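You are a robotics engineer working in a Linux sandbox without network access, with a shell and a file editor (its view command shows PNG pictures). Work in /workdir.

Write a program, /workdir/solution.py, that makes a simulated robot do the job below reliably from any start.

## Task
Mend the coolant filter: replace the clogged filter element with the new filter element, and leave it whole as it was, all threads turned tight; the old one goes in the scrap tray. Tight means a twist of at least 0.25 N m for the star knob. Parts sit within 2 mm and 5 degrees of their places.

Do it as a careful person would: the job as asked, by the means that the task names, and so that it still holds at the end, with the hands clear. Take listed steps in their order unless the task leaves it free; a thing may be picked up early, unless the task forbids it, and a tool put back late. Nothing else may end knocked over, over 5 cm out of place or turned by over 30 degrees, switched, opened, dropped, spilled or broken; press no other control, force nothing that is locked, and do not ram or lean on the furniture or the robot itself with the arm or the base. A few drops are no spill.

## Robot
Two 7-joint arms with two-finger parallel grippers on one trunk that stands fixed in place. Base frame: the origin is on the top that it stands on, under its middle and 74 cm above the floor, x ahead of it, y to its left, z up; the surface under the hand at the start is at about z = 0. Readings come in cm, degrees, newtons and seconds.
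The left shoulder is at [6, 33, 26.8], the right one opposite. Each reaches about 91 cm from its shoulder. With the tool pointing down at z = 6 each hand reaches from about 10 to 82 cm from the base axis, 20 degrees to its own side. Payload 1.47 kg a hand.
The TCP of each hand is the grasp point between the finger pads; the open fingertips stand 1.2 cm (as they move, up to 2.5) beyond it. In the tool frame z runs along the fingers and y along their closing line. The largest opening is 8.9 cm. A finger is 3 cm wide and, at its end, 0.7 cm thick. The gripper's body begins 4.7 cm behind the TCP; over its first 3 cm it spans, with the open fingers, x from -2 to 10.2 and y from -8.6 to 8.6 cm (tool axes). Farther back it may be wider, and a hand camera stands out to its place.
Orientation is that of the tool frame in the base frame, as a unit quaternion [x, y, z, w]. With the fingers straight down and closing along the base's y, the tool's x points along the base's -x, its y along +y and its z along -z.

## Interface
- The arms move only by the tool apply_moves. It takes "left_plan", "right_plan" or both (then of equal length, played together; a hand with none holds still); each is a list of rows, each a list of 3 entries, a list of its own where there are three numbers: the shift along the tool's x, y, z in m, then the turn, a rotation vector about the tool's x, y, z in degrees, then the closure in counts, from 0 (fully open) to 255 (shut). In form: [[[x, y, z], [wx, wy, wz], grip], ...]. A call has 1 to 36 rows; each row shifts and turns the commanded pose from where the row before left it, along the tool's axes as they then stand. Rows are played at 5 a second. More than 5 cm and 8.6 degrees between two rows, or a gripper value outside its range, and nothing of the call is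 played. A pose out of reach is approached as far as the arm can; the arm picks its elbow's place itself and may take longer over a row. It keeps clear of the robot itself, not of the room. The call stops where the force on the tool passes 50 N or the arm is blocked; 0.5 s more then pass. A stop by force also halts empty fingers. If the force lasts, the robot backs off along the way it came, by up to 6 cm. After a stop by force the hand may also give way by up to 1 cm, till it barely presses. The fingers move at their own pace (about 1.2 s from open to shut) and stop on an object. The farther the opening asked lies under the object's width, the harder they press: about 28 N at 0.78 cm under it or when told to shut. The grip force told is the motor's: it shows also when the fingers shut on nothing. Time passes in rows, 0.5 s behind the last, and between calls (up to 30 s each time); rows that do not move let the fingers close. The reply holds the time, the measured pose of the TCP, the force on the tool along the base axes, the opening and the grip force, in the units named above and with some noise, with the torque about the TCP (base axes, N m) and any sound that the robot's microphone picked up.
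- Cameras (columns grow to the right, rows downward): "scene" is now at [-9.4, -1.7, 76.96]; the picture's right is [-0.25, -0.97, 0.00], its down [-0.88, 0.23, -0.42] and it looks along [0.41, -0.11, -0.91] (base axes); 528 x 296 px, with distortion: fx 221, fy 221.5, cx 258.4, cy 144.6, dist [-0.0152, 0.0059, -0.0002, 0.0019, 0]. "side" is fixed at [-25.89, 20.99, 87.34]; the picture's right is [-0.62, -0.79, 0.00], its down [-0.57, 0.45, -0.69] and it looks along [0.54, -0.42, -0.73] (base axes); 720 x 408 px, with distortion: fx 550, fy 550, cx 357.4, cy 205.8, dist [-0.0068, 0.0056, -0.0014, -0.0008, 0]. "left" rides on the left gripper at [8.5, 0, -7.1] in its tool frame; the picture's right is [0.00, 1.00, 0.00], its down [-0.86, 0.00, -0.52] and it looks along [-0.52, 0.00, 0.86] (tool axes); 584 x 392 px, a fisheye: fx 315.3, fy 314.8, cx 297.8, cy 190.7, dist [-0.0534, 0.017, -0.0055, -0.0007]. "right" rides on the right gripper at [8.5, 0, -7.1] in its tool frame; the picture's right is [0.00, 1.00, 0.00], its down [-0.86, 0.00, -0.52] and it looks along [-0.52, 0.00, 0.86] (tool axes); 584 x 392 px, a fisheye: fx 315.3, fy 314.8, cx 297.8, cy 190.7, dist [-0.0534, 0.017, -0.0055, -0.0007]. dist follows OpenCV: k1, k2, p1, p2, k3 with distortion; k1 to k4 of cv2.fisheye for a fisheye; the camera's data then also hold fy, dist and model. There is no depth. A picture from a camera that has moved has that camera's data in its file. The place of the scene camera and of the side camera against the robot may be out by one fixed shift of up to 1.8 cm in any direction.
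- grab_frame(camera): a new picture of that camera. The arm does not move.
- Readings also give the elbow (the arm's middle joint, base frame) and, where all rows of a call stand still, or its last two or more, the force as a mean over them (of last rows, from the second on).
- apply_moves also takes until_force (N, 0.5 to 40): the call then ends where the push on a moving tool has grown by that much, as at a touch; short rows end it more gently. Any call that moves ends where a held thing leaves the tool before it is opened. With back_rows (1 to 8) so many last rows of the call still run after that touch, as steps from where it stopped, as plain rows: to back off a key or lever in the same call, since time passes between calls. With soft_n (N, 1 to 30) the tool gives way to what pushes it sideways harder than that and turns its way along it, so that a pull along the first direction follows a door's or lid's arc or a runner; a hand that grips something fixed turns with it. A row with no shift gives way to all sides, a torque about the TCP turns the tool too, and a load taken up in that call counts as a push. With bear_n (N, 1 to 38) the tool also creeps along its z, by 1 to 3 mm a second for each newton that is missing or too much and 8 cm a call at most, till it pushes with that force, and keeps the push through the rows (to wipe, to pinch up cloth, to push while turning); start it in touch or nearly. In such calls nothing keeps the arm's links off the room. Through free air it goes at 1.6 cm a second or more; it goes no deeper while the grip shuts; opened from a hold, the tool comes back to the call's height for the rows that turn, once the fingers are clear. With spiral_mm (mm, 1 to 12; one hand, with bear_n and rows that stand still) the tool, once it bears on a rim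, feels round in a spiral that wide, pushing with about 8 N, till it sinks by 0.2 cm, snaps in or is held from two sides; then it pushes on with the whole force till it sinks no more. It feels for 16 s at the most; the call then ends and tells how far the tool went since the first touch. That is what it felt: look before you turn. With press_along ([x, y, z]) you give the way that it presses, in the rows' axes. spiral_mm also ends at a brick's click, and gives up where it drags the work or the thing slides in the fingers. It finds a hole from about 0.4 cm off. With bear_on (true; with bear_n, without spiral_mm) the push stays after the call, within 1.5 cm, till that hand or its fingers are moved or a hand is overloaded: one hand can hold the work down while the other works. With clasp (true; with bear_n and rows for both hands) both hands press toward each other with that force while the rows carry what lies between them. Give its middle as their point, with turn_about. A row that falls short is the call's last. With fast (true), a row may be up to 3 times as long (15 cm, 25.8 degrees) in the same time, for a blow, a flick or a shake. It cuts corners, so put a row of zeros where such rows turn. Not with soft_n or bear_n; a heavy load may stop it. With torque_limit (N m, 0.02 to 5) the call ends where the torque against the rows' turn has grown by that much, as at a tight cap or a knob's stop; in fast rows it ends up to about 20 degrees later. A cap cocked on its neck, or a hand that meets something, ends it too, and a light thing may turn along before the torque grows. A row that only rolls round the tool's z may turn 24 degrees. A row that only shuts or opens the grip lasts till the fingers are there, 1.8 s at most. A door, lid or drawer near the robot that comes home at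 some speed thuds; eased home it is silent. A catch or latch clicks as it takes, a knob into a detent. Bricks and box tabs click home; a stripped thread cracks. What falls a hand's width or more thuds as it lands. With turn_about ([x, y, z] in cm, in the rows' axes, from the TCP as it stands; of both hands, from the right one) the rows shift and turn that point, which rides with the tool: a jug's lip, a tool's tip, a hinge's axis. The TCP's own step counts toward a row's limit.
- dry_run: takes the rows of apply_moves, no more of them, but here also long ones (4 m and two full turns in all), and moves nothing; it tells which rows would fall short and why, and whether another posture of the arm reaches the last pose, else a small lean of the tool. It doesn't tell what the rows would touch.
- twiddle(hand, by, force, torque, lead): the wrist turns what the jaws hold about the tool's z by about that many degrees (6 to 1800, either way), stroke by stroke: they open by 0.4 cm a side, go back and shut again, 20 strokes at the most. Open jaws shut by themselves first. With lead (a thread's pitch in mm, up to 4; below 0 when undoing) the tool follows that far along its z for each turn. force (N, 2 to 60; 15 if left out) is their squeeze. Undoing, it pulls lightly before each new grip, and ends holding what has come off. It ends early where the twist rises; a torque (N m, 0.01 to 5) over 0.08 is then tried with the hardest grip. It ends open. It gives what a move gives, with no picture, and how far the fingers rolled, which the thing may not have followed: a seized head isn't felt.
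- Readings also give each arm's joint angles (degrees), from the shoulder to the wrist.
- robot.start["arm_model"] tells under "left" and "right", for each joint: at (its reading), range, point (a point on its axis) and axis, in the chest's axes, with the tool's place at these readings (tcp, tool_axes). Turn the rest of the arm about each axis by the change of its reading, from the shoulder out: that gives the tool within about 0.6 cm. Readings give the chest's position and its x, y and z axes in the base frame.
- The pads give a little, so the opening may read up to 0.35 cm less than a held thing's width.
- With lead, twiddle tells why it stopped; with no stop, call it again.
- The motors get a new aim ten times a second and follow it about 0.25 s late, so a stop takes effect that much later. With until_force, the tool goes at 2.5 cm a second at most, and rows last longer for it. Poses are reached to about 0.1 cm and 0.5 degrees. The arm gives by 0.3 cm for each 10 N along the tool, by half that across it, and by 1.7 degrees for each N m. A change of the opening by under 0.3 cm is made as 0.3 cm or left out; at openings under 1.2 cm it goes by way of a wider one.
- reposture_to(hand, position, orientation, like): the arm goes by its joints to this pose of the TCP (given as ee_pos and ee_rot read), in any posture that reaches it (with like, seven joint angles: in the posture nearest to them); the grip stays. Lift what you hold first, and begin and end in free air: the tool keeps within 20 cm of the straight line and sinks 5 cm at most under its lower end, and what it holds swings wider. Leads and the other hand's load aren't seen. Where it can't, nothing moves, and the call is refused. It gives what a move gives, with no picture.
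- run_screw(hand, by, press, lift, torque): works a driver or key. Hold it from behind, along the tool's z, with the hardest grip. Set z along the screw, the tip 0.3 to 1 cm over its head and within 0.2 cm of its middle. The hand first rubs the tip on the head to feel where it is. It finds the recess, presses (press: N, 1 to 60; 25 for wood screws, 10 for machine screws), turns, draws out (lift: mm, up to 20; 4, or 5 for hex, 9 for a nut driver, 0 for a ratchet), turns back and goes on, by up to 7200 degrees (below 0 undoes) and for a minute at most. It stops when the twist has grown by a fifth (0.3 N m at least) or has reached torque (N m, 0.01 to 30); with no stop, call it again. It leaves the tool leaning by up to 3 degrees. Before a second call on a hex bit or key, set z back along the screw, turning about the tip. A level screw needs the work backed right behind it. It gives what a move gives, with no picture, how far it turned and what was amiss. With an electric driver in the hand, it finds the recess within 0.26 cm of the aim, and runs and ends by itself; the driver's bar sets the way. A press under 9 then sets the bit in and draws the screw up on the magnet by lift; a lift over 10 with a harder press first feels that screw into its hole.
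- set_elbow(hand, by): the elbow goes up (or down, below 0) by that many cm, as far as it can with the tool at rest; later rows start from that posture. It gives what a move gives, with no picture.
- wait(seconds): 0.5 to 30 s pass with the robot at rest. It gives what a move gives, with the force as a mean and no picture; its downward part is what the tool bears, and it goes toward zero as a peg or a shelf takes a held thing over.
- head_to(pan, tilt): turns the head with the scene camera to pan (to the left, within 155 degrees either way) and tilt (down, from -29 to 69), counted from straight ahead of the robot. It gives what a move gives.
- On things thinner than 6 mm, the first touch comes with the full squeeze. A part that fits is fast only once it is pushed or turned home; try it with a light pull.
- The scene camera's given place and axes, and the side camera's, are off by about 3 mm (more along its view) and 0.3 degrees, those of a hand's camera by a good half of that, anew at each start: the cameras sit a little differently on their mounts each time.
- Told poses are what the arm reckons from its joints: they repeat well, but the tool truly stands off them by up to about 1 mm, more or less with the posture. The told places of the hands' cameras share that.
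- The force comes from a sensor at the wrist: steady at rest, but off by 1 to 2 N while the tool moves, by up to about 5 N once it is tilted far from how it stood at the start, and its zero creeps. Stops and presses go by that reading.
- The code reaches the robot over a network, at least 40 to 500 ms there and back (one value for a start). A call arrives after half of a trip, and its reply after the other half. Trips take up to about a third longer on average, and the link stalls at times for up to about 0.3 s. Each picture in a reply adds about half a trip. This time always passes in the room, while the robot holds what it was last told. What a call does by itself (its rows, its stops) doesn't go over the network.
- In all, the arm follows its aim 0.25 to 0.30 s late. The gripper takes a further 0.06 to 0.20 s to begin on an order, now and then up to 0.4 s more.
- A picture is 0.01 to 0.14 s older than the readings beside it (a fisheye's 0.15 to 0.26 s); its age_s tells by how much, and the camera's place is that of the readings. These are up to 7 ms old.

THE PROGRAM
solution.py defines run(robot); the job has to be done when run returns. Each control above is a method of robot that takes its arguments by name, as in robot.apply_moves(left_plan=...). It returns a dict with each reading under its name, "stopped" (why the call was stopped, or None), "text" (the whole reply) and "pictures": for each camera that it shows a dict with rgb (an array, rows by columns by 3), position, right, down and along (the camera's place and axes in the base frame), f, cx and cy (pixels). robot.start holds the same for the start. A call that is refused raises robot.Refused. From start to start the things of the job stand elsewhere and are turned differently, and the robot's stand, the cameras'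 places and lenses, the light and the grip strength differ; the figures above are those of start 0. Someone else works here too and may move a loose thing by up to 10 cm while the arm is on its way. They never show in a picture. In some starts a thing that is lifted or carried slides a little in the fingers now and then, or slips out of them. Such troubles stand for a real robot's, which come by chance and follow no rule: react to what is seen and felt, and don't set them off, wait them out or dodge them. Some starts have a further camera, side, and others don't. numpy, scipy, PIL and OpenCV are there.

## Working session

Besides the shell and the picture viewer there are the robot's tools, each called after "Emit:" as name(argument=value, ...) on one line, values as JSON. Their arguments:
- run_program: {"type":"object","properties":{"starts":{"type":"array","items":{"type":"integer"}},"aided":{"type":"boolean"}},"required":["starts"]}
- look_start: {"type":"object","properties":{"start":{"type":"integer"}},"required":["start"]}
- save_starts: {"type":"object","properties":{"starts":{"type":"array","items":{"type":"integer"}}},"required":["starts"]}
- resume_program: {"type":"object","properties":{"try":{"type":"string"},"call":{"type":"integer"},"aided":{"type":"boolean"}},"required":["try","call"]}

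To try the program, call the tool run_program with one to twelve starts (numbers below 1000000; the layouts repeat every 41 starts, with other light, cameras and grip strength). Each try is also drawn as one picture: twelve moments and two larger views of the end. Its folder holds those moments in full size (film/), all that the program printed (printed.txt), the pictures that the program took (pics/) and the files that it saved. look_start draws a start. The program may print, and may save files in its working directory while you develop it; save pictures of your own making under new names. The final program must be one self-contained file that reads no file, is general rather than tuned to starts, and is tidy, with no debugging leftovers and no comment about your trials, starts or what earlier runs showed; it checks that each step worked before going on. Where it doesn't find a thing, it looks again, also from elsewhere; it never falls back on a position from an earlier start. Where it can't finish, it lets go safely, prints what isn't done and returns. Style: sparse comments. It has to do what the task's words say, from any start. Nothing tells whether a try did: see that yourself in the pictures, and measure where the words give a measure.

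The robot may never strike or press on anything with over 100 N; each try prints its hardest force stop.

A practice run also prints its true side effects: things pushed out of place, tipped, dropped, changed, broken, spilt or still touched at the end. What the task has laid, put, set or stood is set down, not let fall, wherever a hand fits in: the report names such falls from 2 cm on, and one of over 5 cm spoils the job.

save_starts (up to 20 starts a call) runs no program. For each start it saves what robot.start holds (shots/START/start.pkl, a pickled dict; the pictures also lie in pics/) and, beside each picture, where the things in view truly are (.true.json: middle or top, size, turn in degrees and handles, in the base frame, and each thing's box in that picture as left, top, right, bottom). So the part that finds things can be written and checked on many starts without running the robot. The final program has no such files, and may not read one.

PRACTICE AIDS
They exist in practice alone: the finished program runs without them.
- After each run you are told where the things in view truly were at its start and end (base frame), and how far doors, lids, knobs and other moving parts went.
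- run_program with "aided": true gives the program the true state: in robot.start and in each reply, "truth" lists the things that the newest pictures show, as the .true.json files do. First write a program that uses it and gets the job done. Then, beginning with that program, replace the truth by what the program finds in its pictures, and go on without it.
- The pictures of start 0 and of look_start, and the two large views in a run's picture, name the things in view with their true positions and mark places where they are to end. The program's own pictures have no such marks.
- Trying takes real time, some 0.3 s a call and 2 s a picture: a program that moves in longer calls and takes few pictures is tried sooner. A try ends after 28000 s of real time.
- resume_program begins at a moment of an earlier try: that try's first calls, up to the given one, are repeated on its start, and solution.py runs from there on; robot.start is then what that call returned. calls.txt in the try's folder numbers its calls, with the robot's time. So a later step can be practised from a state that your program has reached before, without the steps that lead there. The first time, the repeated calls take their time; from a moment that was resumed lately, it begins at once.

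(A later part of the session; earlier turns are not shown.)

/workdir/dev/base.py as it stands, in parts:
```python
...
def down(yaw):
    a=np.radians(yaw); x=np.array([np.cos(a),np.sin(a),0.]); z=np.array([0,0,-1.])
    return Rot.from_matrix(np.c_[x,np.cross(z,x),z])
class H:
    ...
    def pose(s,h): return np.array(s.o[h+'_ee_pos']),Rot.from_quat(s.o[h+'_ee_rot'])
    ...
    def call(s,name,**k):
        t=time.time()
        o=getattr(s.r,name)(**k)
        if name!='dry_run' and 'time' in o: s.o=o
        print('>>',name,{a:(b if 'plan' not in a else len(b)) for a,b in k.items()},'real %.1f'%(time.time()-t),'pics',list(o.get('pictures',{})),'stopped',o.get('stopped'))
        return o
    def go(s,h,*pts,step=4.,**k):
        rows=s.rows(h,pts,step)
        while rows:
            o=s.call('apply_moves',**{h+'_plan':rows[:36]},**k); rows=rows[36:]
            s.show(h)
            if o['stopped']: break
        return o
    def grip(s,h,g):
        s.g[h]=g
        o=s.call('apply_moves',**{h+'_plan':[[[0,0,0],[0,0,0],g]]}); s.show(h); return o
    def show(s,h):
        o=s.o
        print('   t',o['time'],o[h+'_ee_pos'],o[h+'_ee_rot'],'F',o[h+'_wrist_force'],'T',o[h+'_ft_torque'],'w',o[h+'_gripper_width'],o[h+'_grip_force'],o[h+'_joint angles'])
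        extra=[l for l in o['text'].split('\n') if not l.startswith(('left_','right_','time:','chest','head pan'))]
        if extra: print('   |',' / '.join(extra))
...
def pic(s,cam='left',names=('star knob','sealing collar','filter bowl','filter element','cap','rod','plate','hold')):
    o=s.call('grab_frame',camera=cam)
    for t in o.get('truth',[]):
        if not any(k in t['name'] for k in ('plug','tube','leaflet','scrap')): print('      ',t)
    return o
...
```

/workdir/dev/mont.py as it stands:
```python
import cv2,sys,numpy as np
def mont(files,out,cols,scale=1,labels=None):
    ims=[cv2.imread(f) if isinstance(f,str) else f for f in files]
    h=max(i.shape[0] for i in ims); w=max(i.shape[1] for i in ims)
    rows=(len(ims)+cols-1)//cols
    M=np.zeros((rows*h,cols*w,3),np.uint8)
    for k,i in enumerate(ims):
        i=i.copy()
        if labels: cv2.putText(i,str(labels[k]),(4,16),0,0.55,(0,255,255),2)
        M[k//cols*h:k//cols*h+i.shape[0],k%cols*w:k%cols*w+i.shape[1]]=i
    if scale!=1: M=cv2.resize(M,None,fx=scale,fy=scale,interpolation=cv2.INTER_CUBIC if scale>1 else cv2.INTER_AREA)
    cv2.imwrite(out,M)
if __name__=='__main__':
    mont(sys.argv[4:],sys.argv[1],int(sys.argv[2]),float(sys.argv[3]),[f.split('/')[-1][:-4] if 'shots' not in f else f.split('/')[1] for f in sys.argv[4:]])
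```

Emit:
resume_program(try="runs/004_start1", call=14, aided=true)

```text
start 1: the program ran to its end; ended at 186 s after 21 calls; force stops 0; side effects: filter knob is still touched; picture: runs/005_start1/film.png
truly, at the start (base frame, cm): new filter element middle [15.2, -21.6, 3.2], turned -31.0 degrees; filter bowl middle [29.5, -10.5, 8.1], turned -90.0 degrees; sealing collar middle [29.5, -10.5, 13.2], turned -90.0 degrees; star knob middle [29.5, -10.5, 14.8], turned -90.0 degrees; filter scrap top [32.8, -31.0, 0.4], turned -97.0 degrees; white air tube middle [38.5, -52.3, 0.4]; scrap tray middle [32.8, -31.0, 1.5], turned -97.0 degrees; white plug middle [24.1, -52.5, 0.6], turned -90.0 degrees; red air tube middle [38.5, -57.8, 0.4]; leaflet middle [60.8, -18.1, 13.3], turned -80.0 degrees; red plug middle [24.1, -58.0, 0.6], turned -90.0 degrees; white plug middle [52.9, -52.5, 0.6], turned -90.0 degrees; yellow air tube middle [38.5, -63.3, 0.4]
truly, at the end (base frame, cm): new filter element middle [15.2, -21.6, 3.2], turned -31.0 degrees; filter bowl middle [29.5, -10.5, 8.1], turned -90.0 degrees; sealing collar middle [29.5, -10.5, 13.2], turned -90.0 degrees; star knob middle [29.5, -10.4, 23.8], turned 117.0 degrees; filter scrap top [32.8, -31.0, 0.4], turned -97.0 degrees; scrap tray middle [32.8, -31.0, 1.5], turned -97.0 degrees; leaflet middle [60.8, -18.1, 13.3], turned -80.0 degrees; yellow plug middle [24.1, -63.5, 0.6], turned -90.0 degrees; red plug middle [24.1, -58.0, 0.6], turned -90.0 degrees
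0, -20.0]
>> grab_frame {'camera': 'left'} real 2.1 pics ['left'] stopped None
       {'name': 'new filter element', 'centre': [15.2, -21.6, 3.2], 'size': [4.4, 4.4, 6.4], 'yaw': -31.0, 'tilt': 0, 'foot_top_z': [0.0, 6.4]}
       {'name': 'filter bowl', 'centre': [29.5, -10.5, 8.1], 'size': [5.8, 5.8, 9.4], 'yaw': -90.0, 'tilt': 0, 'foot_top_z': [3.4, 12.8]}
       {'name': 'sealing collar', 'centre': [29.5, -10.5, 13.2], 'size': [2.4, 2.4, 0.8], 'yaw': -90.0, 'tilt': 0, 'foot_top_z': [12.8, 13.6]}
       {'name': 'star knob', 'centre': [29.5, -10.5, 15.9], 'size': [3.9, 3.8, 2.5], 'yaw': 117.0, 'tilt': 1, 'foot_top_z': [14.6, 17.2]}
>> apply_moves {'left_plan': 1, 'until_force': 8} real 3.2 pics [] stopped None
   t 185.2 [29.37, -10.42, 20.74] [0.702, 0.712, 0.004, 0.004] F [0.6, 0.0, -0.6] T [0.0, 0.09, 0.01] w 3.8 27.8 [43.6, 5.6, 18.9, 114.2, -2.6, 60.3, 154.5]
   | left joints allow a turn about the tool's z of: [330.0, -20.0]
>> grab_frame {'camera': 'left'} real 2.3 pics ['left'] stopped None
       {'name': 'new filter element', 'centre': [15.2, -21.6, 3.2], 'size': [4.4, 4.4, 6.4], 'yaw': -31.0, 'tilt': 0, 'foot_top_z': [0.0, 6.4]}
       {'name': 'filter bowl', 'centre': [29.5, -10.5, 8.1], 'size': [5.8, 5.8, 9.4], 'yaw': -90.0, 'tilt': 0, 'foot_top_z': [3.4, 12.8]}
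       {'name': 'sealing collar', 'centre': [29.5, -10.5, 13.2], 'size': [2.4, 2.4, 0.8], 'yaw': -90.0, 'tilt': 0, 'foot_top_z': [12.8, 13.6]}
       {'name': 'star knob', 'centre': [29.5, -10.5, 19.0], 'size': [3.9, 3.8, 2.5], 'yaw': 117.0, 'tilt': 1, 'foot_top_z': [17.7, 20.3]}
>> apply_moves {'left_plan': 2} real 1.6 pics [] stopped None
   t 186.3 [29.43, -10.37, 25.55] [0.702, 0.712, 0.003, 0.003] F [0.2, 0.0, -1.0] T [-0.01, 0.03, 0.01] w 3.8 27.6 [43.3, 3.5, 19.0, 108.6, -1.7, 67.9, 153.8]
   | left joints allow a turn about the tool's z of: [330.0, -20.0]
>> grab_frame {'camera': 'left'} real 2.2 pics ['left'] stopped None
       {'name': 'new filter element', 'centre': [15.2, -21.6, 3.2], 'size': [4.4, 4.4, 6.4], 'yaw': -31.0, 'tilt': 0, 'foot_top_z': [0.0, 6.4]}
       {'name': 'filter bowl', 'centre': [29.5, -10.5, 8.1], 'size': [5.8, 5.8, 9.4], 'yaw': -90.0, 'tilt': 0, 'foot_top_z': [3.4, 12.8]}
       {'name': 'sealing collar', 'centre': [29.5, -10.5, 13.2], 'size': [2.4, 2.4, 0.8], 'yaw': -90.0, 'tilt': 0, 'foot_top_z': [12.8, 13.6]}
       {'name': 'star knob', 'centre': [29.5, -10.4, 23.8], 'size': [3.9, 3.8, 2.5], 'yaw': 117.0, 'tilt': 1, 'foot_top_z': [22.5, 25.1]}
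```

```bash
cd /workdir; grep -v "^       {" runs/005_start1/printed.txt | grep -v "joints allow"; ls runs/005_start1/pics; python3 dev/mont.py v/a.png 3 1.1 $(ls runs/005_start1/pics/*_left.png | tail -n 3)
```

```text
>> apply_moves {'left_plan': 15} real 5.7 pics [] stopped None
   t 155.1 [29.4, -10.43, 17.18] [-0.118, 0.993, -0.003, 0.004] F [0.2, -0.3, -0.1] T [0.04, 0.04, 0.02] w 3.8 27.3 [25.3, 9.6, 38.1, 117.4, -7.6, 54.8, -99.0]
>> apply_moves {'left_plan': 11} real 6.4 pics [] stopped None
   t 158.1 [29.4, -10.43, 17.26] [0.7, 0.714, 0.0, 0.0] F [0.2, -1.1, 0.2] T [0.13, 0.22, 0.05] w 3.8 27.0 [44.0, 8.2, 18.3, 117.0, -3.1, 55.2, 155.1]
>> apply_moves {'left_plan': 2} real 1.8 pics [] stopped None
   t 159.1 [29.4, -10.43, 17.26] [0.701, 0.713, -0.001, 0.001] F [2.2, -1.9, -1.6] T [0.05, 0.16, 0.04] w 3.8 27.3 [44.0, 8.2, 18.4, 117.0, -3.1, 55.2, 154.9]
>> apply_moves {'left_plan': 3} real 2.4 pics [] stopped None
   t 160.2 [29.4, -10.43, 17.26] [0.701, 0.713, -0.001, 0.001] F [-0.1, -1.5, -3.0] T [0.07, 0.16, -0.02] w 3.8 27.1 [44.0, 8.2, 18.4, 117.0, -3.1, 55.2, 154.9]
>> grab_frame {'camera': 'left'} real 2.2 pics ['left'] stopped None
>> apply_moves {'left_plan': 5} real 2.4 pics [] stopped None
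   t 162.3 [29.39, -10.42, 17.26] [0.701, 0.713, 0.001, 0.005] F [0.0, -0.2, -0.4] T [0.02, 0.0, 0.01] w 5.21 0.1 [44.1, 7.9, 18.4, 117.5, -3.5, 54.6, 155.3]
>> apply_moves {'left_plan': 15} real 5.8 pics [] stopped None
   t 166.9 [29.38, -10.45, 17.26] [-0.121, 0.993, -0.002, 0.005] F [0.0, 0.2, 0.2] T [-0.04, 0.0, 0.02] w 3.8 27.5 [25.3, 9.5, 38.1, 117.3, -7.6, 55.0, -98.7]
>> apply_moves {'left_plan': 11} real 5.4 pics [] stopped None
   t 169.8 [29.4, -10.44, 17.36] [0.701, 0.713, 0.0, -0.001] F [0.8, -0.5, 0.5] T [0.07, 0.32, -0.01] w 3.8 27.1 [43.9, 8.2, 18.4, 116.8, -3.1, 55.5, 154.9]
>> apply_moves {'left_plan': 2} real 2.2 pics [] stopped None
   t 170.7 [29.4, -10.44, 17.36] [0.702, 0.713, -0.001, -0.001] F [0.9, -1.0, 0.0] T [0.06, 0.15, 0.01] w 3.8 26.8 [43.9, 8.2, 18.5, 116.8, -3.1, 55.5, 154.8]
>> apply_moves {'left_plan': 3} real 1.9 pics [] stopped None
   t 171.9 [29.4, -10.44, 17.36] [0.702, 0.713, 0.0, 0.0] F [3.7, -3.3, -5.9] T [-0.04, 0.25, 0.05] w 3.8 27.1 [43.9, 8.1, 18.5, 116.9, -3.1, 55.4, 154.9]
>> grab_frame {'camera': 'left'} real 2.2 pics ['left'] stopped None
>> apply_moves {'left_plan': 5} real 2.8 pics [] stopped None
   t 174.0 [29.39, -10.43, 17.36] [0.701, 0.713, 0.002, 0.004] F [0.2, -0.2, -0.4] T [0.03, 0.04, 0.01] w 5.21 0.0 [44.0, 7.8, 18.5, 117.3, -3.4, 54.8, 155.1]
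>> apply_moves {'left_plan': 15} real 5.3 pics [] stopped None
   t 178.4 [29.39, -10.45, 17.33] [-0.118, 0.993, -0.003, 0.004] F [0.2, 0.0, 0.1] T [0.01, 0.02, 0.01] w 3.8 27.4 [25.3, 9.4, 38.0, 117.3, -7.4, 55.0, -99.2]
>> apply_moves {'left_plan': 11} real 4.9 pics [] stopped None
   t 181.2 [29.4, -10.42, 17.47] [0.701, 0.713, 0.004, 0.004] F [0.0, -0.5, -0.7] T [0.04, 0.04, 0.01] w 3.8 27.0 [43.8, 7.8, 18.7, 117.1, -3.6, 55.2, 155.4]
>> apply_moves {'left_plan': 2} real 2.2 pics [] stopped None
   t 182.2 [29.39, -10.41, 17.45] [0.702, 0.712, 0.003, 0.003] F [0.1, -0.6, -0.7] T [0.04, 0.04, 0.01] w 3.8 27.3 [43.8, 7.8, 18.8, 117.2, -3.6, 55.2, 155.3]
>> apply_moves {'left_plan': 3} real 1.7 pics [] stopped None
   t 183.4 [29.39, -10.41, 17.64] [0.702, 0.712, 0.004, 0.004] F [0.0, 0.1, -0.6] T [-0.01, 0.0, 0.01] w 3.8 26.8 [43.8, 7.7, 18.8, 117.0, -3.6, 55.5, 155.2]
>> grab_frame {'camera': 'left'} real 2.1 pics ['left'] stopped None
>> apply_moves {'left_plan': 1, 'until_force': 8} real 3.2 pics [] stopped None
   t 185.2 [29.37, -10.42, 20.74] [0.702, 0.712, 0.004, 0.004] F [0.6, 0.0, -0.6] T [0.0, 0.09, 0.01] w 3.8 27.8 [43.6, 5.6, 18.9, 114.2, -2.6, 60.3, 154.5]
>> grab_frame {'camera': 'left'} real 2.3 pics ['left'] stopped None
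>> apply_moves {'left_plan': 2} real 1.6 pics [] stopped None
   t 186.3 [29.43, -10.37, 25.55] [0.702, 0.712, 0.003, 0.003] F [0.2, 0.0, -1.0] T [-0.01, 0.03, 0.01] w 3.8 27.6 [43.3, 3.5, 19.0, 108.6, -1.7, 67.9, 153.8]
>> grab_frame {'camera': 'left'} real 2.2 pics ['left'] stopped None
019_left.json
019_left.png
025_left.json
025_left.png
032_left.json
032_left.png
039_left.json
039_left.png
041_left.json
041_left.png
043_left.json
043_left.png
```

View /workdir/v/a.png

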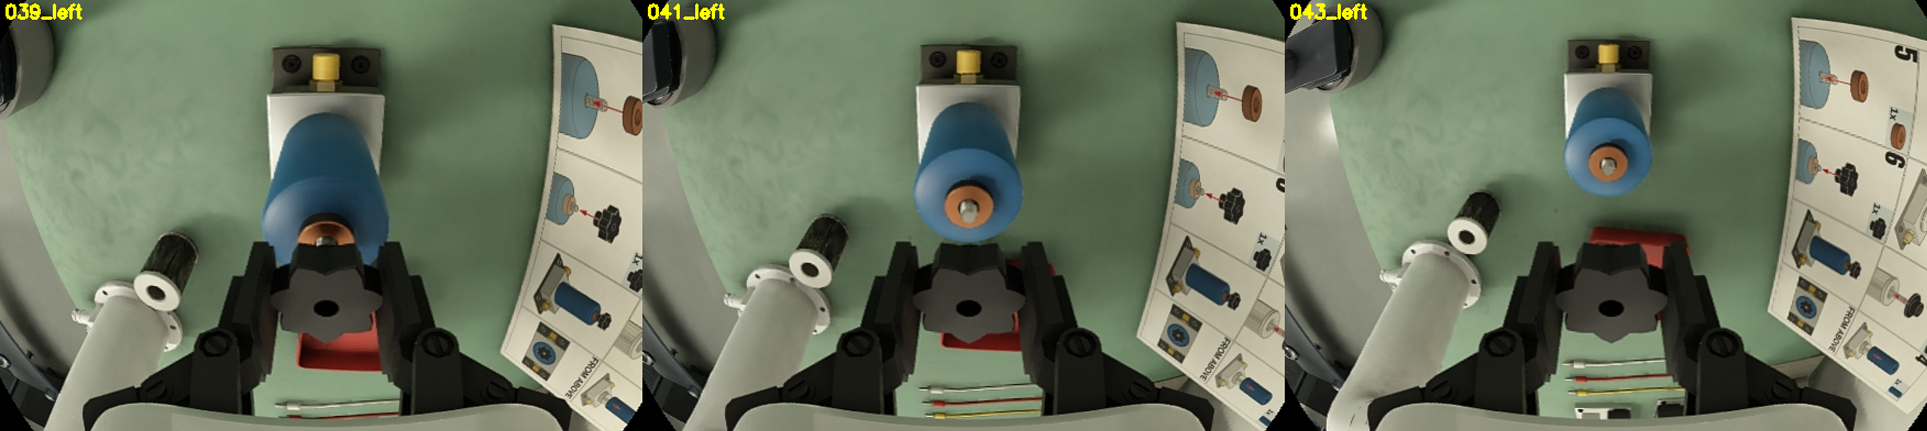

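```bash
cd /workdir; tail -3 runs/005_start1/calls.txt; cat > dev/t1.py <<'E'
Z=[0,0,0]
def run(robot):
    h=H(robot); L='left'
    h.g[L]=255
    Y=-60; R=down(Y); x,y=29.5,-10.5
    p,_=h.pose(L)
    h.go(L,(p,down(10)),([36,4,22],R),([36,4,4],R))
    h.go(L,([36,4,2.5],R),until_force=5)
    h.pic()
    h.grip(L,100)
    h.go(L,([36,4,12],R))
    h.pic()
    h.go(L,([30,10,8],R))
    for g in (0,60,100,130,160,190,255):
        h.grip(L,g)
        h.go(L,([30,10,3],R))
        h.go(L,([30,10,0.5],R),until_force=4,step=0.15)
        h.call('wait',seconds=0.5); h.show(L)
        h.go(L,([30,10,5],R))
    h.grip(L,140)
    h.go(L,([30,10,22],R),([x,y,22],R),([x,y,18],R))
    h.pic()
    h.go(L,([x,y,15.3],R))
    h.pic()
E
cat dev/base.py dev/t1.py > solution.py
```

```text
33 185.3 s grab_frame
34 186.3 s apply_moves
35 186.3 s grab_frame
```

Emit:
resume_program(try="runs/005_start1", call=35, aided=true)

```text
start 1: the program ran to its end; ended at 245 s after 47 calls; force stops 0; side effects: none; picture: runs/006_start1/film.png
truly, at the start (base frame, cm): new filter element middle [15.2, -21.6, 3.2], turned -31.0 degrees; filter bowl middle [29.5, -10.5, 8.1], turned -90.0 degrees; sealing collar middle [29.5, -10.5, 13.2], turned -90.0 degrees; star knob middle [29.5, -10.5, 14.8], turned -90.0 degrees; filter scrap top [32.8, -31.0, 0.4], turned -97.0 degrees; white air tube middle [38.5, -52.3, 0.4]; scrap tray middle [32.8, -31.0, 1.5], turned -97.0 degrees; white plug middle [24.1, -52.5, 0.6], turned -90.0 degrees; red air tube middle [38.5, -57.8, 0.4]; leaflet middle [60.8, -18.1, 13.3], turned -80.0 degrees; red plug middle [24.1, -58.0, 0.6], turned -90.0 degrees; white plug middle [52.9, -52.5, 0.6], turned -90.0 degrees; yellow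 air tube middle [38.5, -63.3, 0.4]
truly, at the end (base frame, cm): new filter element middle [15.2, -21.6, 3.2], turned -31.0 degrees; filter bowl middle [29.5, -10.5, 8.1], turned -90.0 degrees; sealing collar middle [29.5, -10.5, 13.2], turned -90.0 degrees; star knob middle [36.1, 3.9, 1.3], turned -34.0 degrees; filter scrap top [32.8, -31.0, 0.4], turned -97.0 degrees; scrap tray middle [32.8, -31.0, 1.5], turned -97.0 degrees; leaflet middle [60.8, -18.1, 13.3], turned -80.0 degrees; yellow plug middle [24.1, -63.5, 0.6], turned -90.0 degrees; red plug middle [24.1, -58.0, 0.6], turned -90.0 degrees; white plug middle [24.1, -52.5, 0.6], turned -90.0 degrees
0.1] T [-0.06, -0.05, 0.01] w 0.0 23.0 [29.1, 1.1, 14.5, 156.9, -0.6, 22.3, -15.6]
>> apply_moves {'left_plan': 1} real 1.2 pics [] stopped None
   t 239.8 [29.94, 10.04, 4.98] [0.864, -0.503, 0.003, 0.004] F [-0.4, 0.0, -1.0] T [-0.01, -0.06, 0.0] w 0.0 22.9 [29.4, -5.0, 14.8, 157.4, 3.5, 27.0, -19.3]
   | left joints allow a turn about the tool's z of: [160.0, -200.0]
>> apply_moves {'left_plan': 1} real 2.9 pics [] stopped None
   t 241.2 [29.98, 10.02, 5.0] [0.864, -0.503, 0.003, 0.004] F [-0.3, 0.1, -0.8] T [-0.03, -0.05, 0.01] w 3.99 0.1 [29.4, -5.0, 14.8, 157.4, 3.5, 27.1, -19.3]
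   | left joints allow a turn about the tool's z of: [160.0, -200.0]
>> apply_moves {'left_plan': 12} real 5.5 pics [] stopped None
   t 244.3 [29.54, -10.63, 17.92] [0.866, -0.499, -0.002, -0.004] F [0.2, 0.3, -0.6] T [-0.06, 0.02, 0.02] w 3.99 0.0 [36.1, 9.0, 26.8, 115.4, -5.1, 57.1, 5.6]
   | left joints allow a turn about the tool's z of: [180.0, -170.0]
>> grab_frame {'camera': 'left'} real 2.7 pics ['left'] stopped None
       {'name': 'new filter element', 'centre': [15.2, -21.6, 3.2], 'size': [4.4, 4.4, 6.4], 'yaw': -31.0, 'tilt': 0, 'foot_top_z': [0.0, 6.4]}
       {'name': 'filter bowl', 'centre': [29.5, -10.5, 8.1], 'size': [5.8, 5.8, 9.4], 'yaw': -90.0, 'tilt': 0, 'foot_top_z': [3.4, 12.8]}
       {'name': 'sealing collar', 'centre': [29.5, -10.5, 13.2], 'size': [2.4, 2.4, 0.8], 'yaw': -90.0, 'tilt': 0, 'foot_top_z': [12.8, 13.6]}
       {'name': 'star knob', 'centre': [36.1, 3.9, 1.3], 'size': [3.9, 3.8, 2.5], 'yaw': -34.0, 'tilt': 0, 'foot_top_z': [0.0, 2.5]}
>> apply_moves {'left_plan': 1} real 1.4 pics [] stopped None
   t 245.1 [29.49, -10.46, 15.28] [0.867, -0.498, -0.001, 0.0] F [-0.2, 0.1, -0.6] T [-0.02, -0.03, 0.01] w 3.99 0.0 [36.1, 10.6, 26.6, 118.2, -5.8, 52.5, 6.0]
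   | left joints allow a turn about the tool's z of: [210.0, -170.0]
>> grab_frame {'camera': 'left'} real 2.3 pics ['left'] stopped None
       {'name': 'new filter element', 'centre': [15.2, -21.6, 3.2], 'size': [4.4, 4.4, 6.4], 'yaw': -31.0, 'tilt': 0, 'foot_top_z': [0.0, 6.4]}
       {'name': 'filter bowl', 'centre': [29.5, -10.5, 8.1], 'size': [5.8, 5.8, 9.4], 'yaw': -90.0, 'tilt': 0, 'foot_top_z': [3.4, 12.8]}
       {'name': 'sealing collar', 'centre': [29.5, -10.5, 13.2], 'size': [2.4, 2.4, 0.8], 'yaw': -90.0, 'tilt': 0, 'foot_top_z': [12.8, 13.6]}
       {'name': 'star knob', 'centre': [36.1, 3.9, 1.3], 'size': [3.9, 3.8, 2.5], 'yaw': -34.0, 'tilt': 0, 'foot_top_z': [0.0, 2.5]}
```

```bash
cd /workdir; cat > dev/show.sh <<'E'
r=$(ls -d runs/* | tail -1); echo $r
grep -v "^       {" $r/printed.txt | grep -v "^   | left joints allow"; tail -1 $r/calls.txt
python3 dev/mont.py v/a.png 3 1.1 $(ls $r/pics/*_left.png | tail -n $1)
E
sh dev/show.sh 4
```

```text
runs/006_start1
>> apply_moves {'left_plan': 25} real 13.1 pics [] stopped None
   t 191.9 [35.92, 3.99, 4.05] [0.867, -0.498, 0.001, 0.0] F [0.2, -0.4, -0.9] T [0.06, 0.03, 0.01] w 3.8 27.3 [33.3, 10.4, 10.5, 140.1, -3.7, 29.5, -12.9]
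>> apply_moves {'left_plan': 1, 'until_force': 5} real 3.6 pics [] stopped stopped in row 1 (left hand): the force on the tool changed by as much as was asked; the commanded pose now lies on the row's line, as far along as the tool got
   t 193.3 [35.98, 3.92, 3.01] [0.865, -0.502, 0.001, 0.001] F [0.1, -0.2, -0.1] T [0.05, 0.04, 0.01] w 3.8 27.0 [33.3, 12.3, 10.4, 140.0, -4.6, 27.8, -12.8]
>> grab_frame {'camera': 'left'} real 2.5 pics ['left'] stopped None
>> apply_moves {'left_plan': 1} real 2.8 pics [] stopped None
   t 194.6 [35.98, 3.92, 3.0] [0.865, -0.502, 0.0, 0.001] F [0.3, -0.3, -0.5] T [0.03, 0.05, 0.01] w 5.41 0.0 [33.3, 12.3, 10.4, 140.0, -4.5, 27.8, -12.8]
>> apply_moves {'left_plan': 3} real 2.0 pics [] stopped None
   t 195.8 [36.0, 4.05, 11.97] [0.868, -0.497, 0.0, 0.002] F [0.1, 0.2, -0.6] T [-0.02, 0.02, 0.01] w 5.41 0.0 [32.0, -0.7, 11.9, 137.2, 0.5, 43.5, -16.1]
>> grab_frame {'camera': 'left'} real 2.6 pics ['left'] stopped None
>> apply_moves {'left_plan': 3} real 1.8 pics [] stopped None
   t 197.0 [30.04, 10.03, 8.03] [0.865, -0.502, -0.001, -0.003] F [-0.4, 0.2, -0.3] T [-0.02, -0.05, 0.01] w 5.41 0.0 [32.5, -10.5, 11.8, 155.8, 3.3, 34.6, -18.8]
>> apply_moves {'left_plan': 1} real 1.9 pics [] stopped None
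   t 198.4 [30.06, 10.02, 8.04] [0.866, -0.501, -0.001, -0.002] F [-0.3, 0.0, -0.3] T [0.0, -0.04, 0.01] w 8.88 0.1 [32.5, -10.4, 11.8, 155.7, 3.3, 34.7, -18.8]
>> apply_moves {'left_plan': 2} real 1.6 pics [] stopped None
   t 199.3 [29.95, 9.98, 3.04] [0.865, -0.502, 0.0, 0.0] F [0.2, 0.1, -0.2] T [-0.03, 0.03, 0.01] w 8.88 0.1 [31.5, -0.5, 12.4, 157.3, 0.3, 23.2, -16.7]
>> apply_moves {'left_plan': 17, 'until_force': 4} real 4.5 pics [] stopped stopped in row 14 (left hand): the force on the tool changed by as much as was asked; the commanded pose now lies on the row's line, as far along as the tool got
   t 202.8 [29.99, 9.97, 1.2] [0.867, -0.498, 0.001, 0.0] F [-0.3, 0.0, 0.4] T [0.01, -0.02, 0.03] w 8.88 0.1 [31.3, 3.7, 12.0, 157.3, -2.2, 19.0, -14.3]
>> wait {'seconds': 0.5} real 2.3 pics [] stopped None
   t 203.8 [29.99, 9.97, 1.2] [0.867, -0.498, 0.001, 0.0] F [-0.1, -0.1, 0.4] T [0.02, -0.02, 0.02] w 8.88 0.3 [31.3, 3.7, 12.0, 157.3, -2.2, 19.0, -14.4]
>> apply_moves {'left_plan': 1} real 1.3 pics [] stopped None
   t 204.6 [30.01, 9.98, 5.01] [0.865, -0.502, 0.001, 0.001] F [0.3, -0.3, -0.2] T [0.02, 0.04, 0.01] w 8.88 0.0 [31.3, -4.8, 12.9, 157.1, 2.5, 27.4, -18.3]
>> apply_moves {'left_plan': 1} real 1.6 pics [] stopped None
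   t 206.0 [29.93, 10.01, 5.02] [0.865, -0.502, 0.001, 0.0] F [-0.1, 0.1, -0.6] T [-0.02, -0.01, 0.01] w 6.8 0.2 [31.4, -4.9, 12.9, 157.2, 2.5, 27.5, -18.2]
>> apply_moves {'left_plan': 1} real 1.1 pics [] stopped None
   t 206.8 [30.08, 10.0, 2.92] [0.867, -0.499, -0.003, 0.001] F [-0.3, -0.3, -0.1] T [0.05, -0.04, 0.0] w 6.8 0.0 [30.8, 0.0, 12.9, 156.9, 0.6, 23.4, -16.7]
>> apply_moves {'left_plan': 17, 'until_force': 4} real 3.2 pics [] stopped stopped in row 10 (left hand): the force on the tool changed by as much as was asked; the commanded pose now lies on the row's line, as far along as the tool got
   t 209.4 [30.1, 9.98, 1.91] [0.867, -0.499, -0.001, -0.002] F [0.2, 0.2, 0.6] T [0.0, 0.06, 0.0] w 6.8 0.0 [30.7, 2.3, 12.7, 157.0, -1.7, 20.9, -14.8]
>> wait {'seconds': 0.5} real 1.5 pics [] stopped None
   t 210.4 [30.09, 9.98, 1.91] [0.867, -0.499, -0.001, -0.002] F [0.1, 0.3, 0.5] T [-0.02, 0.05, 0.01] w 6.8 0.7 [30.8, 2.3, 12.7, 157.0, -1.8, 20.9, -14.7]
>> apply_moves {'left_plan': 1} real 1.3 pics [] stopped None
   t 211.2 [29.92, 10.06, 4.95] [0.865, -0.502, 0.003, -0.001] F [0.0, 0.1, -0.4] T [-0.03, -0.01, 0.01] w 6.8 0.2 [31.1, -5.0, 13.2, 157.4, 2.0, 27.2, -17.8]
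>> apply_moves {'left_plan': 1} real 1.5 pics [] stopped None
   t 212.4 [29.93, 10.07, 4.95] [0.865, -0.502, 0.003, -0.001] F [0.0, 0.2, -0.6] T [-0.04, 0.0, 0.01] w 5.41 0.1 [31.1, -4.9, 13.2, 157.4, 2.0, 27.2, -17.8]
>> apply_moves {'left_plan': 1} real 1.1 pics [] stopped None
   t 213.1 [30.04, 9.98, 3.02] [0.867, -0.498, -0.002, 0.004] F [0.1, 0.2, -0.3] T [-0.04, 0.0, 0.02] w 5.41 0.1 [30.6, -0.3, 13.0, 157.1, 1.3, 23.3, -17.2]
>> apply_moves {'left_plan': 17, 'until_force': 4} real 2.8 pics [] stopped stopped in row 8 (left hand): the force on the tool changed by as much as was asked; the commanded pose now lies on the row's line, as far along as the tool got
   t 215.2 [30.07, 9.92, 2.21] [0.867, -0.499, -0.002, -0.001] F [-0.4, 0.3, 0.2] T [-0.02, -0.03, 0.01] w 5.41 0.0 [30.6, 1.7, 13.0, 156.9, -1.2, 21.7, -15.1]
>> wait {'seconds': 0.5} real 2.0 pics [] stopped None
   t 216.3 [30.07, 9.92, 2.21] [0.867, -0.499, -0.002, -0.001] F [0.0, 0.0, -0.3] T [0.0, 0.0, 0.02] w 5.41 0.0 [30.6, 1.7, 13.0, 156.8, -1.1, 21.7, -15.2]
>> apply_moves {'left_plan': 1} real 1.1 pics [] stopped None
   t 217.1 [29.94, 10.06, 4.97] [0.865, -0.501, 0.002, 0.003] F [-0.3, 0.2, -0.4] T [-0.02, -0.04, 0.01] w 5.41 0.0 [30.9, -5.0, 13.2, 157.4, 3.1, 27.2, -18.9]
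>> apply_moves {'left_plan': 1} real 1.3 pics [] stopped None
   t 218.0 [29.96, 10.05, 4.99] [0.865, -0.501, 0.002, 0.003] F [0.1, -0.1, -0.4] T [0.01, 0.0, 0.01] w 4.39 0.0 [30.9, -5.0, 13.2, 157.4, 3.1, 27.2, -18.9]
>> apply_moves {'left_plan': 1} real 1.1 pics [] stopped None
   t 218.8 [30.04, 10.04, 3.0] [0.867, -0.498, -0.003, -0.001] F [-0.4, 0.3, -0.6] T [-0.05, -0.05, 0.02] w 4.39 0.1 [30.3, -0.3, 13.5, 157.0, 0.1, 23.5, -16.1]
>> apply_moves {'left_plan': 17, 'until_force': 4} real 2.4 pics [] stopped stopped in row 7 (left hand): the force on the tool changed by as much as was asked; the commanded pose now lies on the row's line, as far along as the tool got
   t 220.7 [30.07, 10.01, 2.32] [0.867, -0.498, -0.001, -0.001] F [0.2, -0.4, -0.4] T [0.03, 0.02, 0.0] w 4.39 0.0 [30.1, 1.3, 13.4, 157.0, -0.9, 22.0, -15.4]
>> wait {'seconds': 0.5} real 1.4 pics [] stopped None
   t 221.7 [30.07, 10.01, 2.32] [0.867, -0.498, -0.001, -0.001] F [0.1, 0.0, -0.4] T [-0.01, 0.0, 0.0] w 4.39 0.1 [30.1, 1.3, 13.4, 157.0, -0.8, 22.0, -15.4]
>> apply_moves {'left_plan': 1} real 1.1 pics [] stopped None
   t 222.5 [29.94, 10.01, 5.0] [0.865, -0.502, 0.003, -0.002] F [0.2, 0.3, -0.4] T [-0.04, 0.03, 0.01] w 4.39 0.1 [30.6, -5.0, 13.8, 157.4, 2.1, 27.2, -17.8]
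>> apply_moves {'left_plan': 1} real 1.3 pics [] stopped None
   t 223.7 [29.92, 10.02, 4.99] [0.865, -0.502, 0.001, -0.001] F [-0.4, 0.4, -0.2] T [-0.06, -0.07, 0.01] w 3.27 0.0 [30.6, -4.9, 13.8, 157.1, 2.2, 27.6, -18.0]
>> apply_moves {'left_plan': 1} real 1.2 pics [] stopped None
   t 224.6 [30.0, 10.0, 3.0] [0.867, -0.498, 0.0, -0.001] F [0.0, 0.2, -0.6] T [-0.02, 0.01, 0.02] w 3.27 0.1 [30.0, -0.3, 13.8, 157.2, -0.1, 23.3, -15.9]
>> apply_moves {'left_plan': 17, 'until_force': 4} real 2.2 pics [] stopped stopped in row 6 (left hand): the force on the tool changed by as much as was asked; the commanded pose now lies on the row's line, as far along as the tool got
   t 226.3 [30.03, 9.93, 2.42] [0.867, -0.498, 0.0, -0.001] F [0.3, 0.0, -0.2] T [-0.02, 0.03, 0.01] w 3.27 0.1 [30.0, 1.0, 13.8, 157.1, -0.9, 22.0, -15.2]
>> wait {'seconds': 0.5} real 1.3 pics [] stopped None
   t 227.3 [30.02, 9.94, 2.42] [0.867, -0.498, 0.0, -0.001] F [0.2, 0.1, -0.3] T [-0.02, 0.03, 0.01] w 3.27 0.1 [30.0, 1.0, 13.8, 157.1, -0.9, 22.0, -15.2]
>> apply_moves {'left_plan': 1} real 1.9 pics [] stopped None
   t 228.1 [29.95, 10.05, 4.97] [0.865, -0.502, 0.001, 0.004] F [-0.2, 0.1, -0.4] T [-0.02, -0.03, 0.0] w 3.27 0.0 [30.1, -4.9, 14.0, 157.2, 3.3, 27.4, -19.2]
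>> apply_moves {'left_plan': 1} real 1.7 pics [] stopped None
   t 229.2 [29.99, 10.05, 4.98] [0.865, -0.502, 0.001, 0.004] F [-0.2, -0.1, -0.3] T [0.0, -0.04, 0.02] w 2.28 0.0 [30.1, -4.9, 14.0, 157.2, 3.3, 27.4, -19.2]
>> apply_moves {'left_plan': 1} real 1.2 pics [] stopped None
   t 230.0 [29.96, 10.0, 3.09] [0.867, -0.498, 0.0, -0.001] F [0.0, 0.3, -0.7] T [-0.04, -0.01, 0.01] w 2.28 0.0 [29.6, -0.5, 14.3, 157.2, 0.1, 23.4, -16.0]
>> apply_moves {'left_plan': 18, 'until_force': 4} real 2.7 pics [] stopped stopped in row 6 (left hand): the force on the tool changed by as much as was asked; the commanded pose now lies on the row's line, as far along as the tool got
   t 231.8 [30.03, 10.0, 2.5] [0.867, -0.498, 0.0, -0.001] F [-0.2, 0.0, -0.2] T [-0.03, -0.05, 0.01] w 2.28 0.0 [29.4, 0.8, 14.2, 157.2, -0.8, 22.1, -15.4]
>> wait {'seconds': 0.5} real 1.7 pics [] stopped None
   t 232.8 [30.03, 10.01, 2.5] [0.867, -0.498, 0.0, -0.001] F [-0.4, 0.0, -0.4] T [-0.01, -0.06, 0.01] w 2.28 0.0 [29.4, 0.8, 14.2, 157.2, -0.8, 22.0, -15.4]
>> apply_moves {'left_plan': 1} real 1.6 pics [] stopped None
   t 233.8 [29.96, 9.95, 5.01] [0.864, -0.503, 0.0, -0.001] F [0.0, -0.1, -0.5] T [0.01, 0.0, 0.01] w 2.28 0.1 [29.8, -4.8, 14.6, 157.0, 2.3, 27.7, -18.1]
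>> apply_moves {'left_plan': 1} real 2.0 pics [] stopped None
   t 235.2 [29.97, 9.97, 5.0] [0.865, -0.502, 0.0, -0.001] F [-0.3, -0.1, -0.6] T [0.0, -0.04, 0.01] w 0.0 22.7 [29.8, -4.8, 14.5, 157.0, 2.3, 27.7, -18.1]
>> apply_moves {'left_plan': 1} real 1.5 pics [] stopped None
   t 236.1 [29.99, 10.03, 2.93] [0.867, -0.498, -0.003, -0.001] F [-0.2, -0.1, -0.5] T [0.01, -0.03, 0.01] w 0.0 22.8 [29.2, -0.1, 14.6, 157.0, 0.2, 23.5, -16.3]
>> apply_moves {'left_plan': 17, 'until_force': 4} real 3.0 pics [] stopped stopped in row 7 (left hand): the force on the tool changed by as much as was asked; the commanded pose now lies on the row's line, as far along as the tool got
   t 237.9 [30.01, 10.0, 2.4] [0.867, -0.498, -0.003, -0.001] F [-0.3, 0.3, -0.4] T [-0.06, -0.05, 0.01] w 0.0 22.3 [29.1, 1.1, 14.5, 157.0, -0.6, 22.3, -15.7]
>> wait {'seconds': 0.5} real 1.8 pics [] stopped None
   t 239.0 [30.02, 9.99, 2.4] [0.867, -0.498, -0.003, -0.001] F [-0.4, 0.5, -0.1] T [-0.06, -0.05, 0.01] w 0.0 23.0 [29.1, 1.1, 14.5, 156.9, -0.6, 22.3, -15.6]
>> apply_moves {'left_plan': 1} real 1.2 pics [] stopped None
   t 239.8 [29.94, 10.04, 4.98] [0.864, -0.503, 0.003, 0.004] F [-0.4, 0.0, -1.0] T [-0.01, -0.06, 0.0] w 0.0 22.9 [29.4, -5.0, 14.8, 157.4, 3.5, 27.0, -19.3]
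>> apply_moves {'left_plan': 1} real 2.9 pics [] stopped None
   t 241.2 [29.98, 10.02, 5.0] [0.864, -0.503, 0.003, 0.004] F [-0.3, 0.1, -0.8] T [-0.03, -0.05, 0.01] w 3.99 0.1 [29.4, -5.0, 14.8, 157.4, 3.5, 27.1, -19.3]
>> apply_moves {'left_plan': 12} real 5.5 pics [] stopped None
   t 244.3 [29.54, -10.63, 17.92] [0.866, -0.499, -0.002, -0.004] F [0.2, 0.3, -0.6] T [-0.06, 0.02, 0.02] w 3.99 0.0 [36.1, 9.0, 26.8, 115.4, -5.1, 57.1, 5.6]
>> grab_frame {'camera': 'left'} real 2.7 pics ['left'] stopped None
>> apply_moves {'left_plan': 1} real 1.4 pics [] stopped None
   t 245.1 [29.49, -10.46, 15.28] [0.867, -0.498, -0.001, 0.0] F [-0.2, 0.1, -0.6] T [-0.02, -0.03, 0.01] w 3.99 0.0 [36.1, 10.6, 26.6, 118.2, -5.8, 52.5, 6.0]
>> grab_frame {'camera': 'left'} real 2.3 pics ['left'] stopped None
82 245.2 s grab_frame
```

View /workdir/v/a.png

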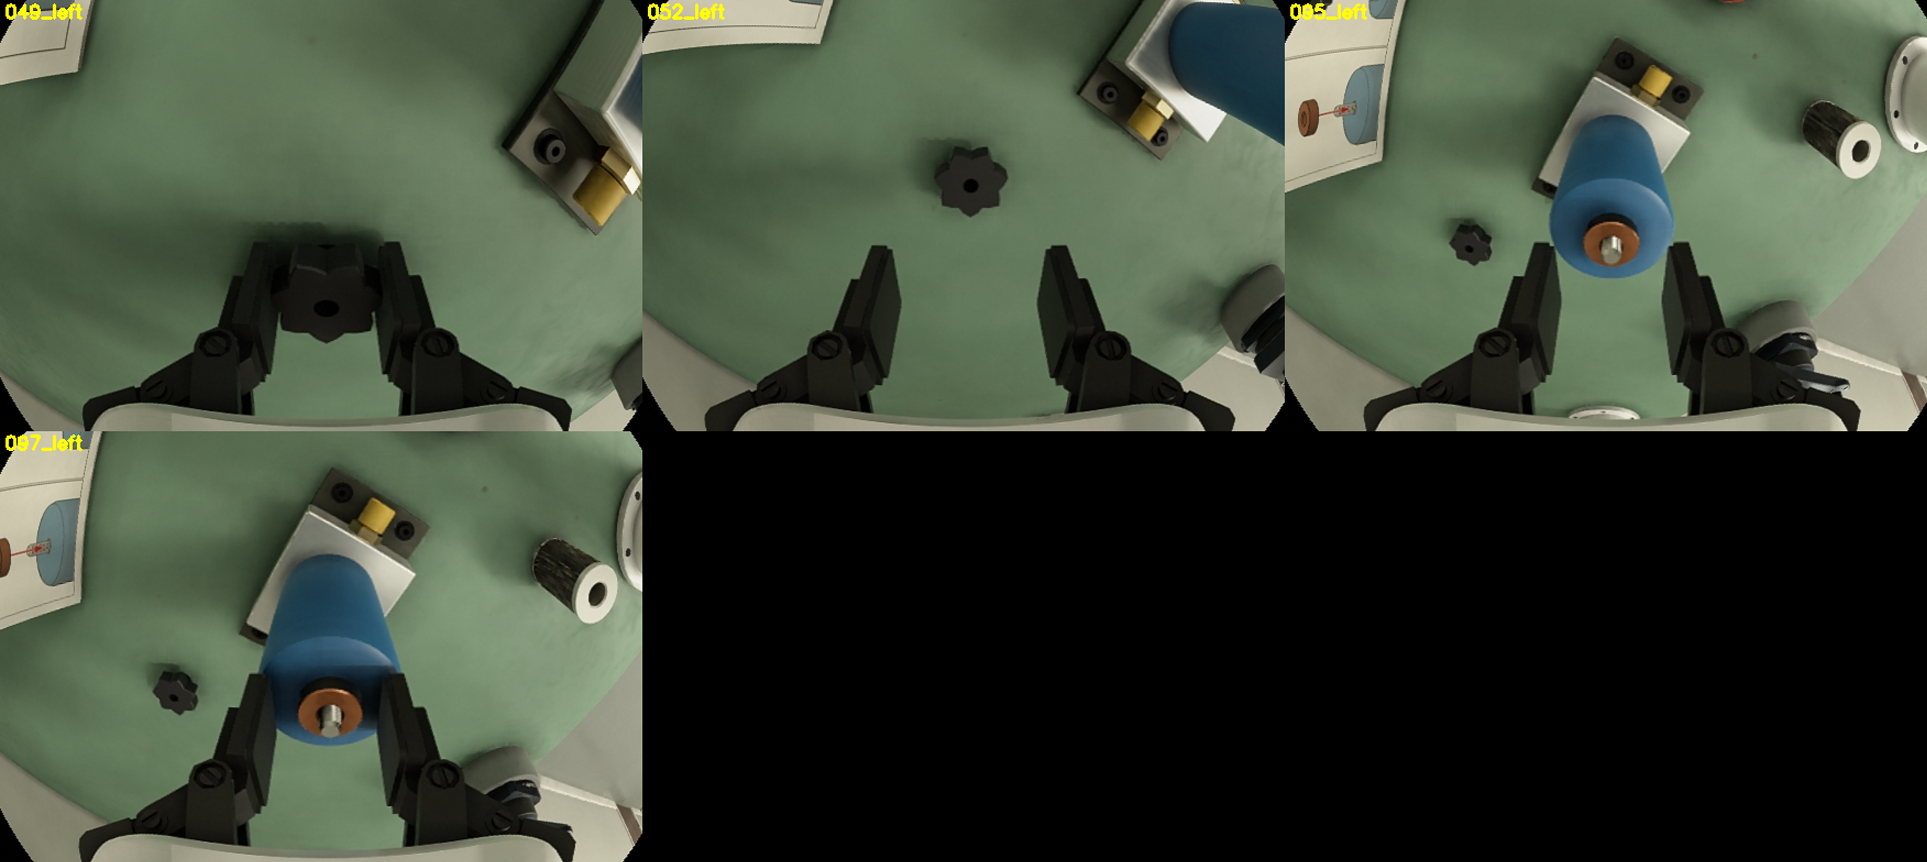

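```bash
cd /workdir; python3 - <<'E'
s=open('dev/base.py').read()
s=s.replace("""        print('>>',name,{a:(b if 'plan' not in a else len(b)) for a,b in k.items()},'real %.1f'%(time.time()-t),'pics',list(o.get('pictures',{})),'stopped',o.get('stopped'))""",
"""        print('>',name[:6],{a:b for a,b in k.items() if 'plan' not in a and a not in ('hand','like','orientation')} or '',(o.get('stopped') or '')[:70],end='' if name!='grab_frame' else '\\n')""")
s=s.replace("""print('   t',o['time'],o[h+'_ee_pos'],o[h+'_ee_rot'],'F',o[h+'_wrist_force'],'T',o[h+'_ft_torque'],'w',o[h+'_gripper_width'],o[h+'_grip_force'],o[h+'_joint angles'])""",
"""print(' t',o['time'],o[h+'_ee_pos'],'F',o[h+'_wrist_force'],'Tz',o[h+'_ft_torque'][2],'w',o[h+'_gripper_width'],o[h+'_grip_force'])""")
s=s.replace("'chest','head pan'","'chest','head pan','left joints allow','right joints allow'")
s=s.replace("print('      ',t)","print('       {',t['name'],t.get('centre'),t.get('size'),t.get('tilt'),t.get('foot_top_z'))")
open('dev/base.py','w').write(s)
E
cat > dev/t1.py <<'E'
Z=[0,0,0]
def run(robot):
    h=H(robot); L='left'
    h.g[L]=140
    Y=-60; R=down(Y); x,y=29.5,-10.5
    h.go(L,([x,y,15.42],R))
    h.grip(L,255)
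    h.pic()
    h.go(L,([x,y,19],R))
    h.pic()
    h.go(L,([x,y,22],R),([28,6,22],R),([28,6,3.5],R))
    h.go(L,([28,6,2],R),until_force=4)
    h.grip(L,150)
    h.go(L,([28,6,8],R))
    h.pic()
    h.g[L]=0
    h.go(L,([28,6,22],R),([x,y,22],R),([x,y,11.5],R))
    h.pic()
    h.grip(L,255)
    h.pic()
    h.go(L,([x,y,25],R),step=1)
    h.pic()
    h.go(L,([40,14,25],R),([40,14,9],R))
    h.go(L,([40,14,7],R),until_force=4)
    h.grip(L,0)
    h.go(L,([40,14,18],R))
    h.pic()
    h.go(L,([40,14,25],R),([x,y,25],R),([x,y,18],R))
    h.pic()
    h.go(L,([x-5,y+8.6,16],R))
    h.pic()
E
cat dev/base.py dev/t1.py > solution.py
```

```text
(no output)
```

Emit:
resume_program(try="runs/006_start1", call=82, aided=true)

```text
start 1: the program ran to its end; ended at 274 s after 25 calls; force stops 0; side effects: none; picture: runs/007_start1/film.png
truly, at the start (base frame, cm): new filter element middle [15.2, -21.6, 3.2], turned -31.0 degrees; filter bowl middle [29.5, -10.5, 8.1], turned -90.0 degrees; sealing collar middle [29.5, -10.5, 13.2], turned -90.0 degrees; star knob middle [29.5, -10.5, 14.8], turned -90.0 degrees; filter scrap top [32.8, -31.0, 0.4], turned -97.0 degrees; white air tube middle [38.5, -52.3, 0.4]; scrap tray middle [32.8, -31.0, 1.5], turned -97.0 degrees; white plug middle [24.1, -52.5, 0.6], turned -90.0 degrees; red air tube middle [38.5, -57.8, 0.4]; leaflet middle [60.8, -18.1, 13.3], turned -80.0 degrees; red plug middle [24.1, -58.0, 0.6], turned -90.0 degrees; white plug middle [52.9, -52.5, 0.6], turned -90.0 degrees; yellow air tube middle [38.5, -63.3, 0.4]
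truly, at the end (base frame, cm): new filter element middle [15.2, -21.6, 3.2], turned -31.0 degrees; element retainer middle [29.5, -10.5, 11.0], turned -90.0 degrees; filter bowl middle [40.0, 14.1, 4.7], turned -90.0 degrees; sealing collar middle [28.0, 5.8, 0.4], turned -82.0 degrees; star knob middle [36.1, 3.9, 1.3], turned -34.0 degrees; clogged filter element middle [29.5, -10.5, 7.3], turned -90.0 degrees; filter scrap top [32.8, -31.0, 0.4], turned -97.0 degrees; scrap tray middle [32.8, -31.0, 1.5], turned -97.0 degrees; leaflet middle [60.8, -18.1, 13.3], turned -80.0 degrees; yellow plug middle [24.1, -63.5, 0.6], turned -90.0 degrees; red plug middle [24.1, -58.0, 0.6], turned -90.0 degrees
[0.0, 6.4]
       { element retainer [29.5, -10.5, 11.0] [3.8, 3.8, 2.0] 0 [10.0, 12.0]
       { filter bowl [29.6, -10.5, 21.7] [5.8, 5.8, 9.4] 1 [17.0, 26.5]
       { sealing collar [28.0, 5.8, 0.4] [2.4, 2.4, 0.8] 0 [0.0, 0.8]
       { star knob [36.1, 3.9, 1.3] [3.9, 3.8, 2.5] 0 [0.0, 2.5]
       { clogged filter element [29.5, -10.5, 7.3] [4.4, 4.4, 6.4] 0 [4.1, 10.5]
> apply_   t 265.9 [40.04, 14.06, 9.0] F [-0.4, 0.3, -2.2] Tz 0.01 w 5.78 27.6
> apply_ {'until_force': 4} stopped in row 1 (left hand): the force on the tool changed by as much t 267.2 [39.94, 14.03, 8.06] F [0.0, 0.4, -2.2] Tz 0.01 w 5.78 27.7
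   | stopped in row 1 (left hand): the force on the tool changed by as much as was asked; the commanded pose now lies on the row's line, as far along as the tool got
> apply_   t 268.6 [39.96, 14.02, 8.06] F [0.1, 0.4, -0.2] Tz 0.01 w 8.88 0.0
> apply_   t 269.8 [40.03, 13.97, 18.0] F [0.1, -0.1, -0.5] Tz 0.01 w 8.88 0.0
> grab_f {'camera': 'left'} 
       { new filter element [15.2, -21.6, 3.2] [4.4, 4.4, 6.4] 0 [0.0, 6.4]
       { element retainer [29.5, -10.5, 11.0] [3.8, 3.8, 2.0] 0 [10.0, 12.0]
       { filter bowl [40.0, 14.1, 4.7] [5.8, 5.8, 9.4] 0 [0.0, 9.4]
       { sealing collar [28.0, 5.8, 0.4] [2.4, 2.4, 0.8] 0 [0.0, 0.8]
       { star knob [36.1, 3.9, 1.3] [3.9, 3.8, 2.5] 0 [0.0, 2.5]
       { clogged filter element [29.5, -10.5, 7.3] [4.4, 4.4, 6.4] 0 [4.1, 10.5]
> apply_   t 272.8 [29.5, -10.51, 17.82] F [-0.5, 0.0, -0.4] Tz 0.0 w 8.88 0.1
> grab_f {'camera': 'left'} 
       { new filter element [15.2, -21.6, 3.2] [4.4, 4.4, 6.4] 0 [0.0, 6.4]
       { element retainer [29.5, -10.5, 11.0] [3.8, 3.8, 2.0] 0 [10.0, 12.0]
       { filter bowl [40.0, 14.1, 4.7] [5.8, 5.8, 9.4] 0 [0.0, 9.4]
       { sealing collar [28.0, 5.8, 0.4] [2.4, 2.4, 0.8] 0 [0.0, 0.8]
       { star knob [36.1, 3.9, 1.3] [3.9, 3.8, 2.5] 0 [0.0, 2.5]
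       { clogged filter element [29.5, -10.5, 7.3] [4.4, 4.4, 6.4] 0 [4.1, 10.5]
> apply_   t 274.0 [24.55, -1.9, 16.0] F [-0.2, 0.8, -0.1] Tz 0.01 w 8.88 0.1
> grab_f {'camera': 'left'} 
       { new filter element [15.2, -21.6, 3.2] [4.4, 4.4, 6.4] 0 [0.0, 6.4]
       { element retainer [29.5, -10.5, 11.0] [3.8, 3.8, 2.0] 0 [10.0, 12.0]
       { filter bowl [40.0, 14.1, 4.7] [5.8, 5.8, 9.4] 0 [0.0, 9.4]
       { sealing collar [28.0, 5.8, 0.4] [2.4, 2.4, 0.8] 0 [0.0, 0.8]
       { star knob [36.1, 3.9, 1.3] [3.9, 3.8, 2.5] 0 [0.0, 2.5]
       { clogged filter element [29.5, -10.5, 7.3] [4.4, 4.4, 6.4] 0 [4.1, 10.5]
```

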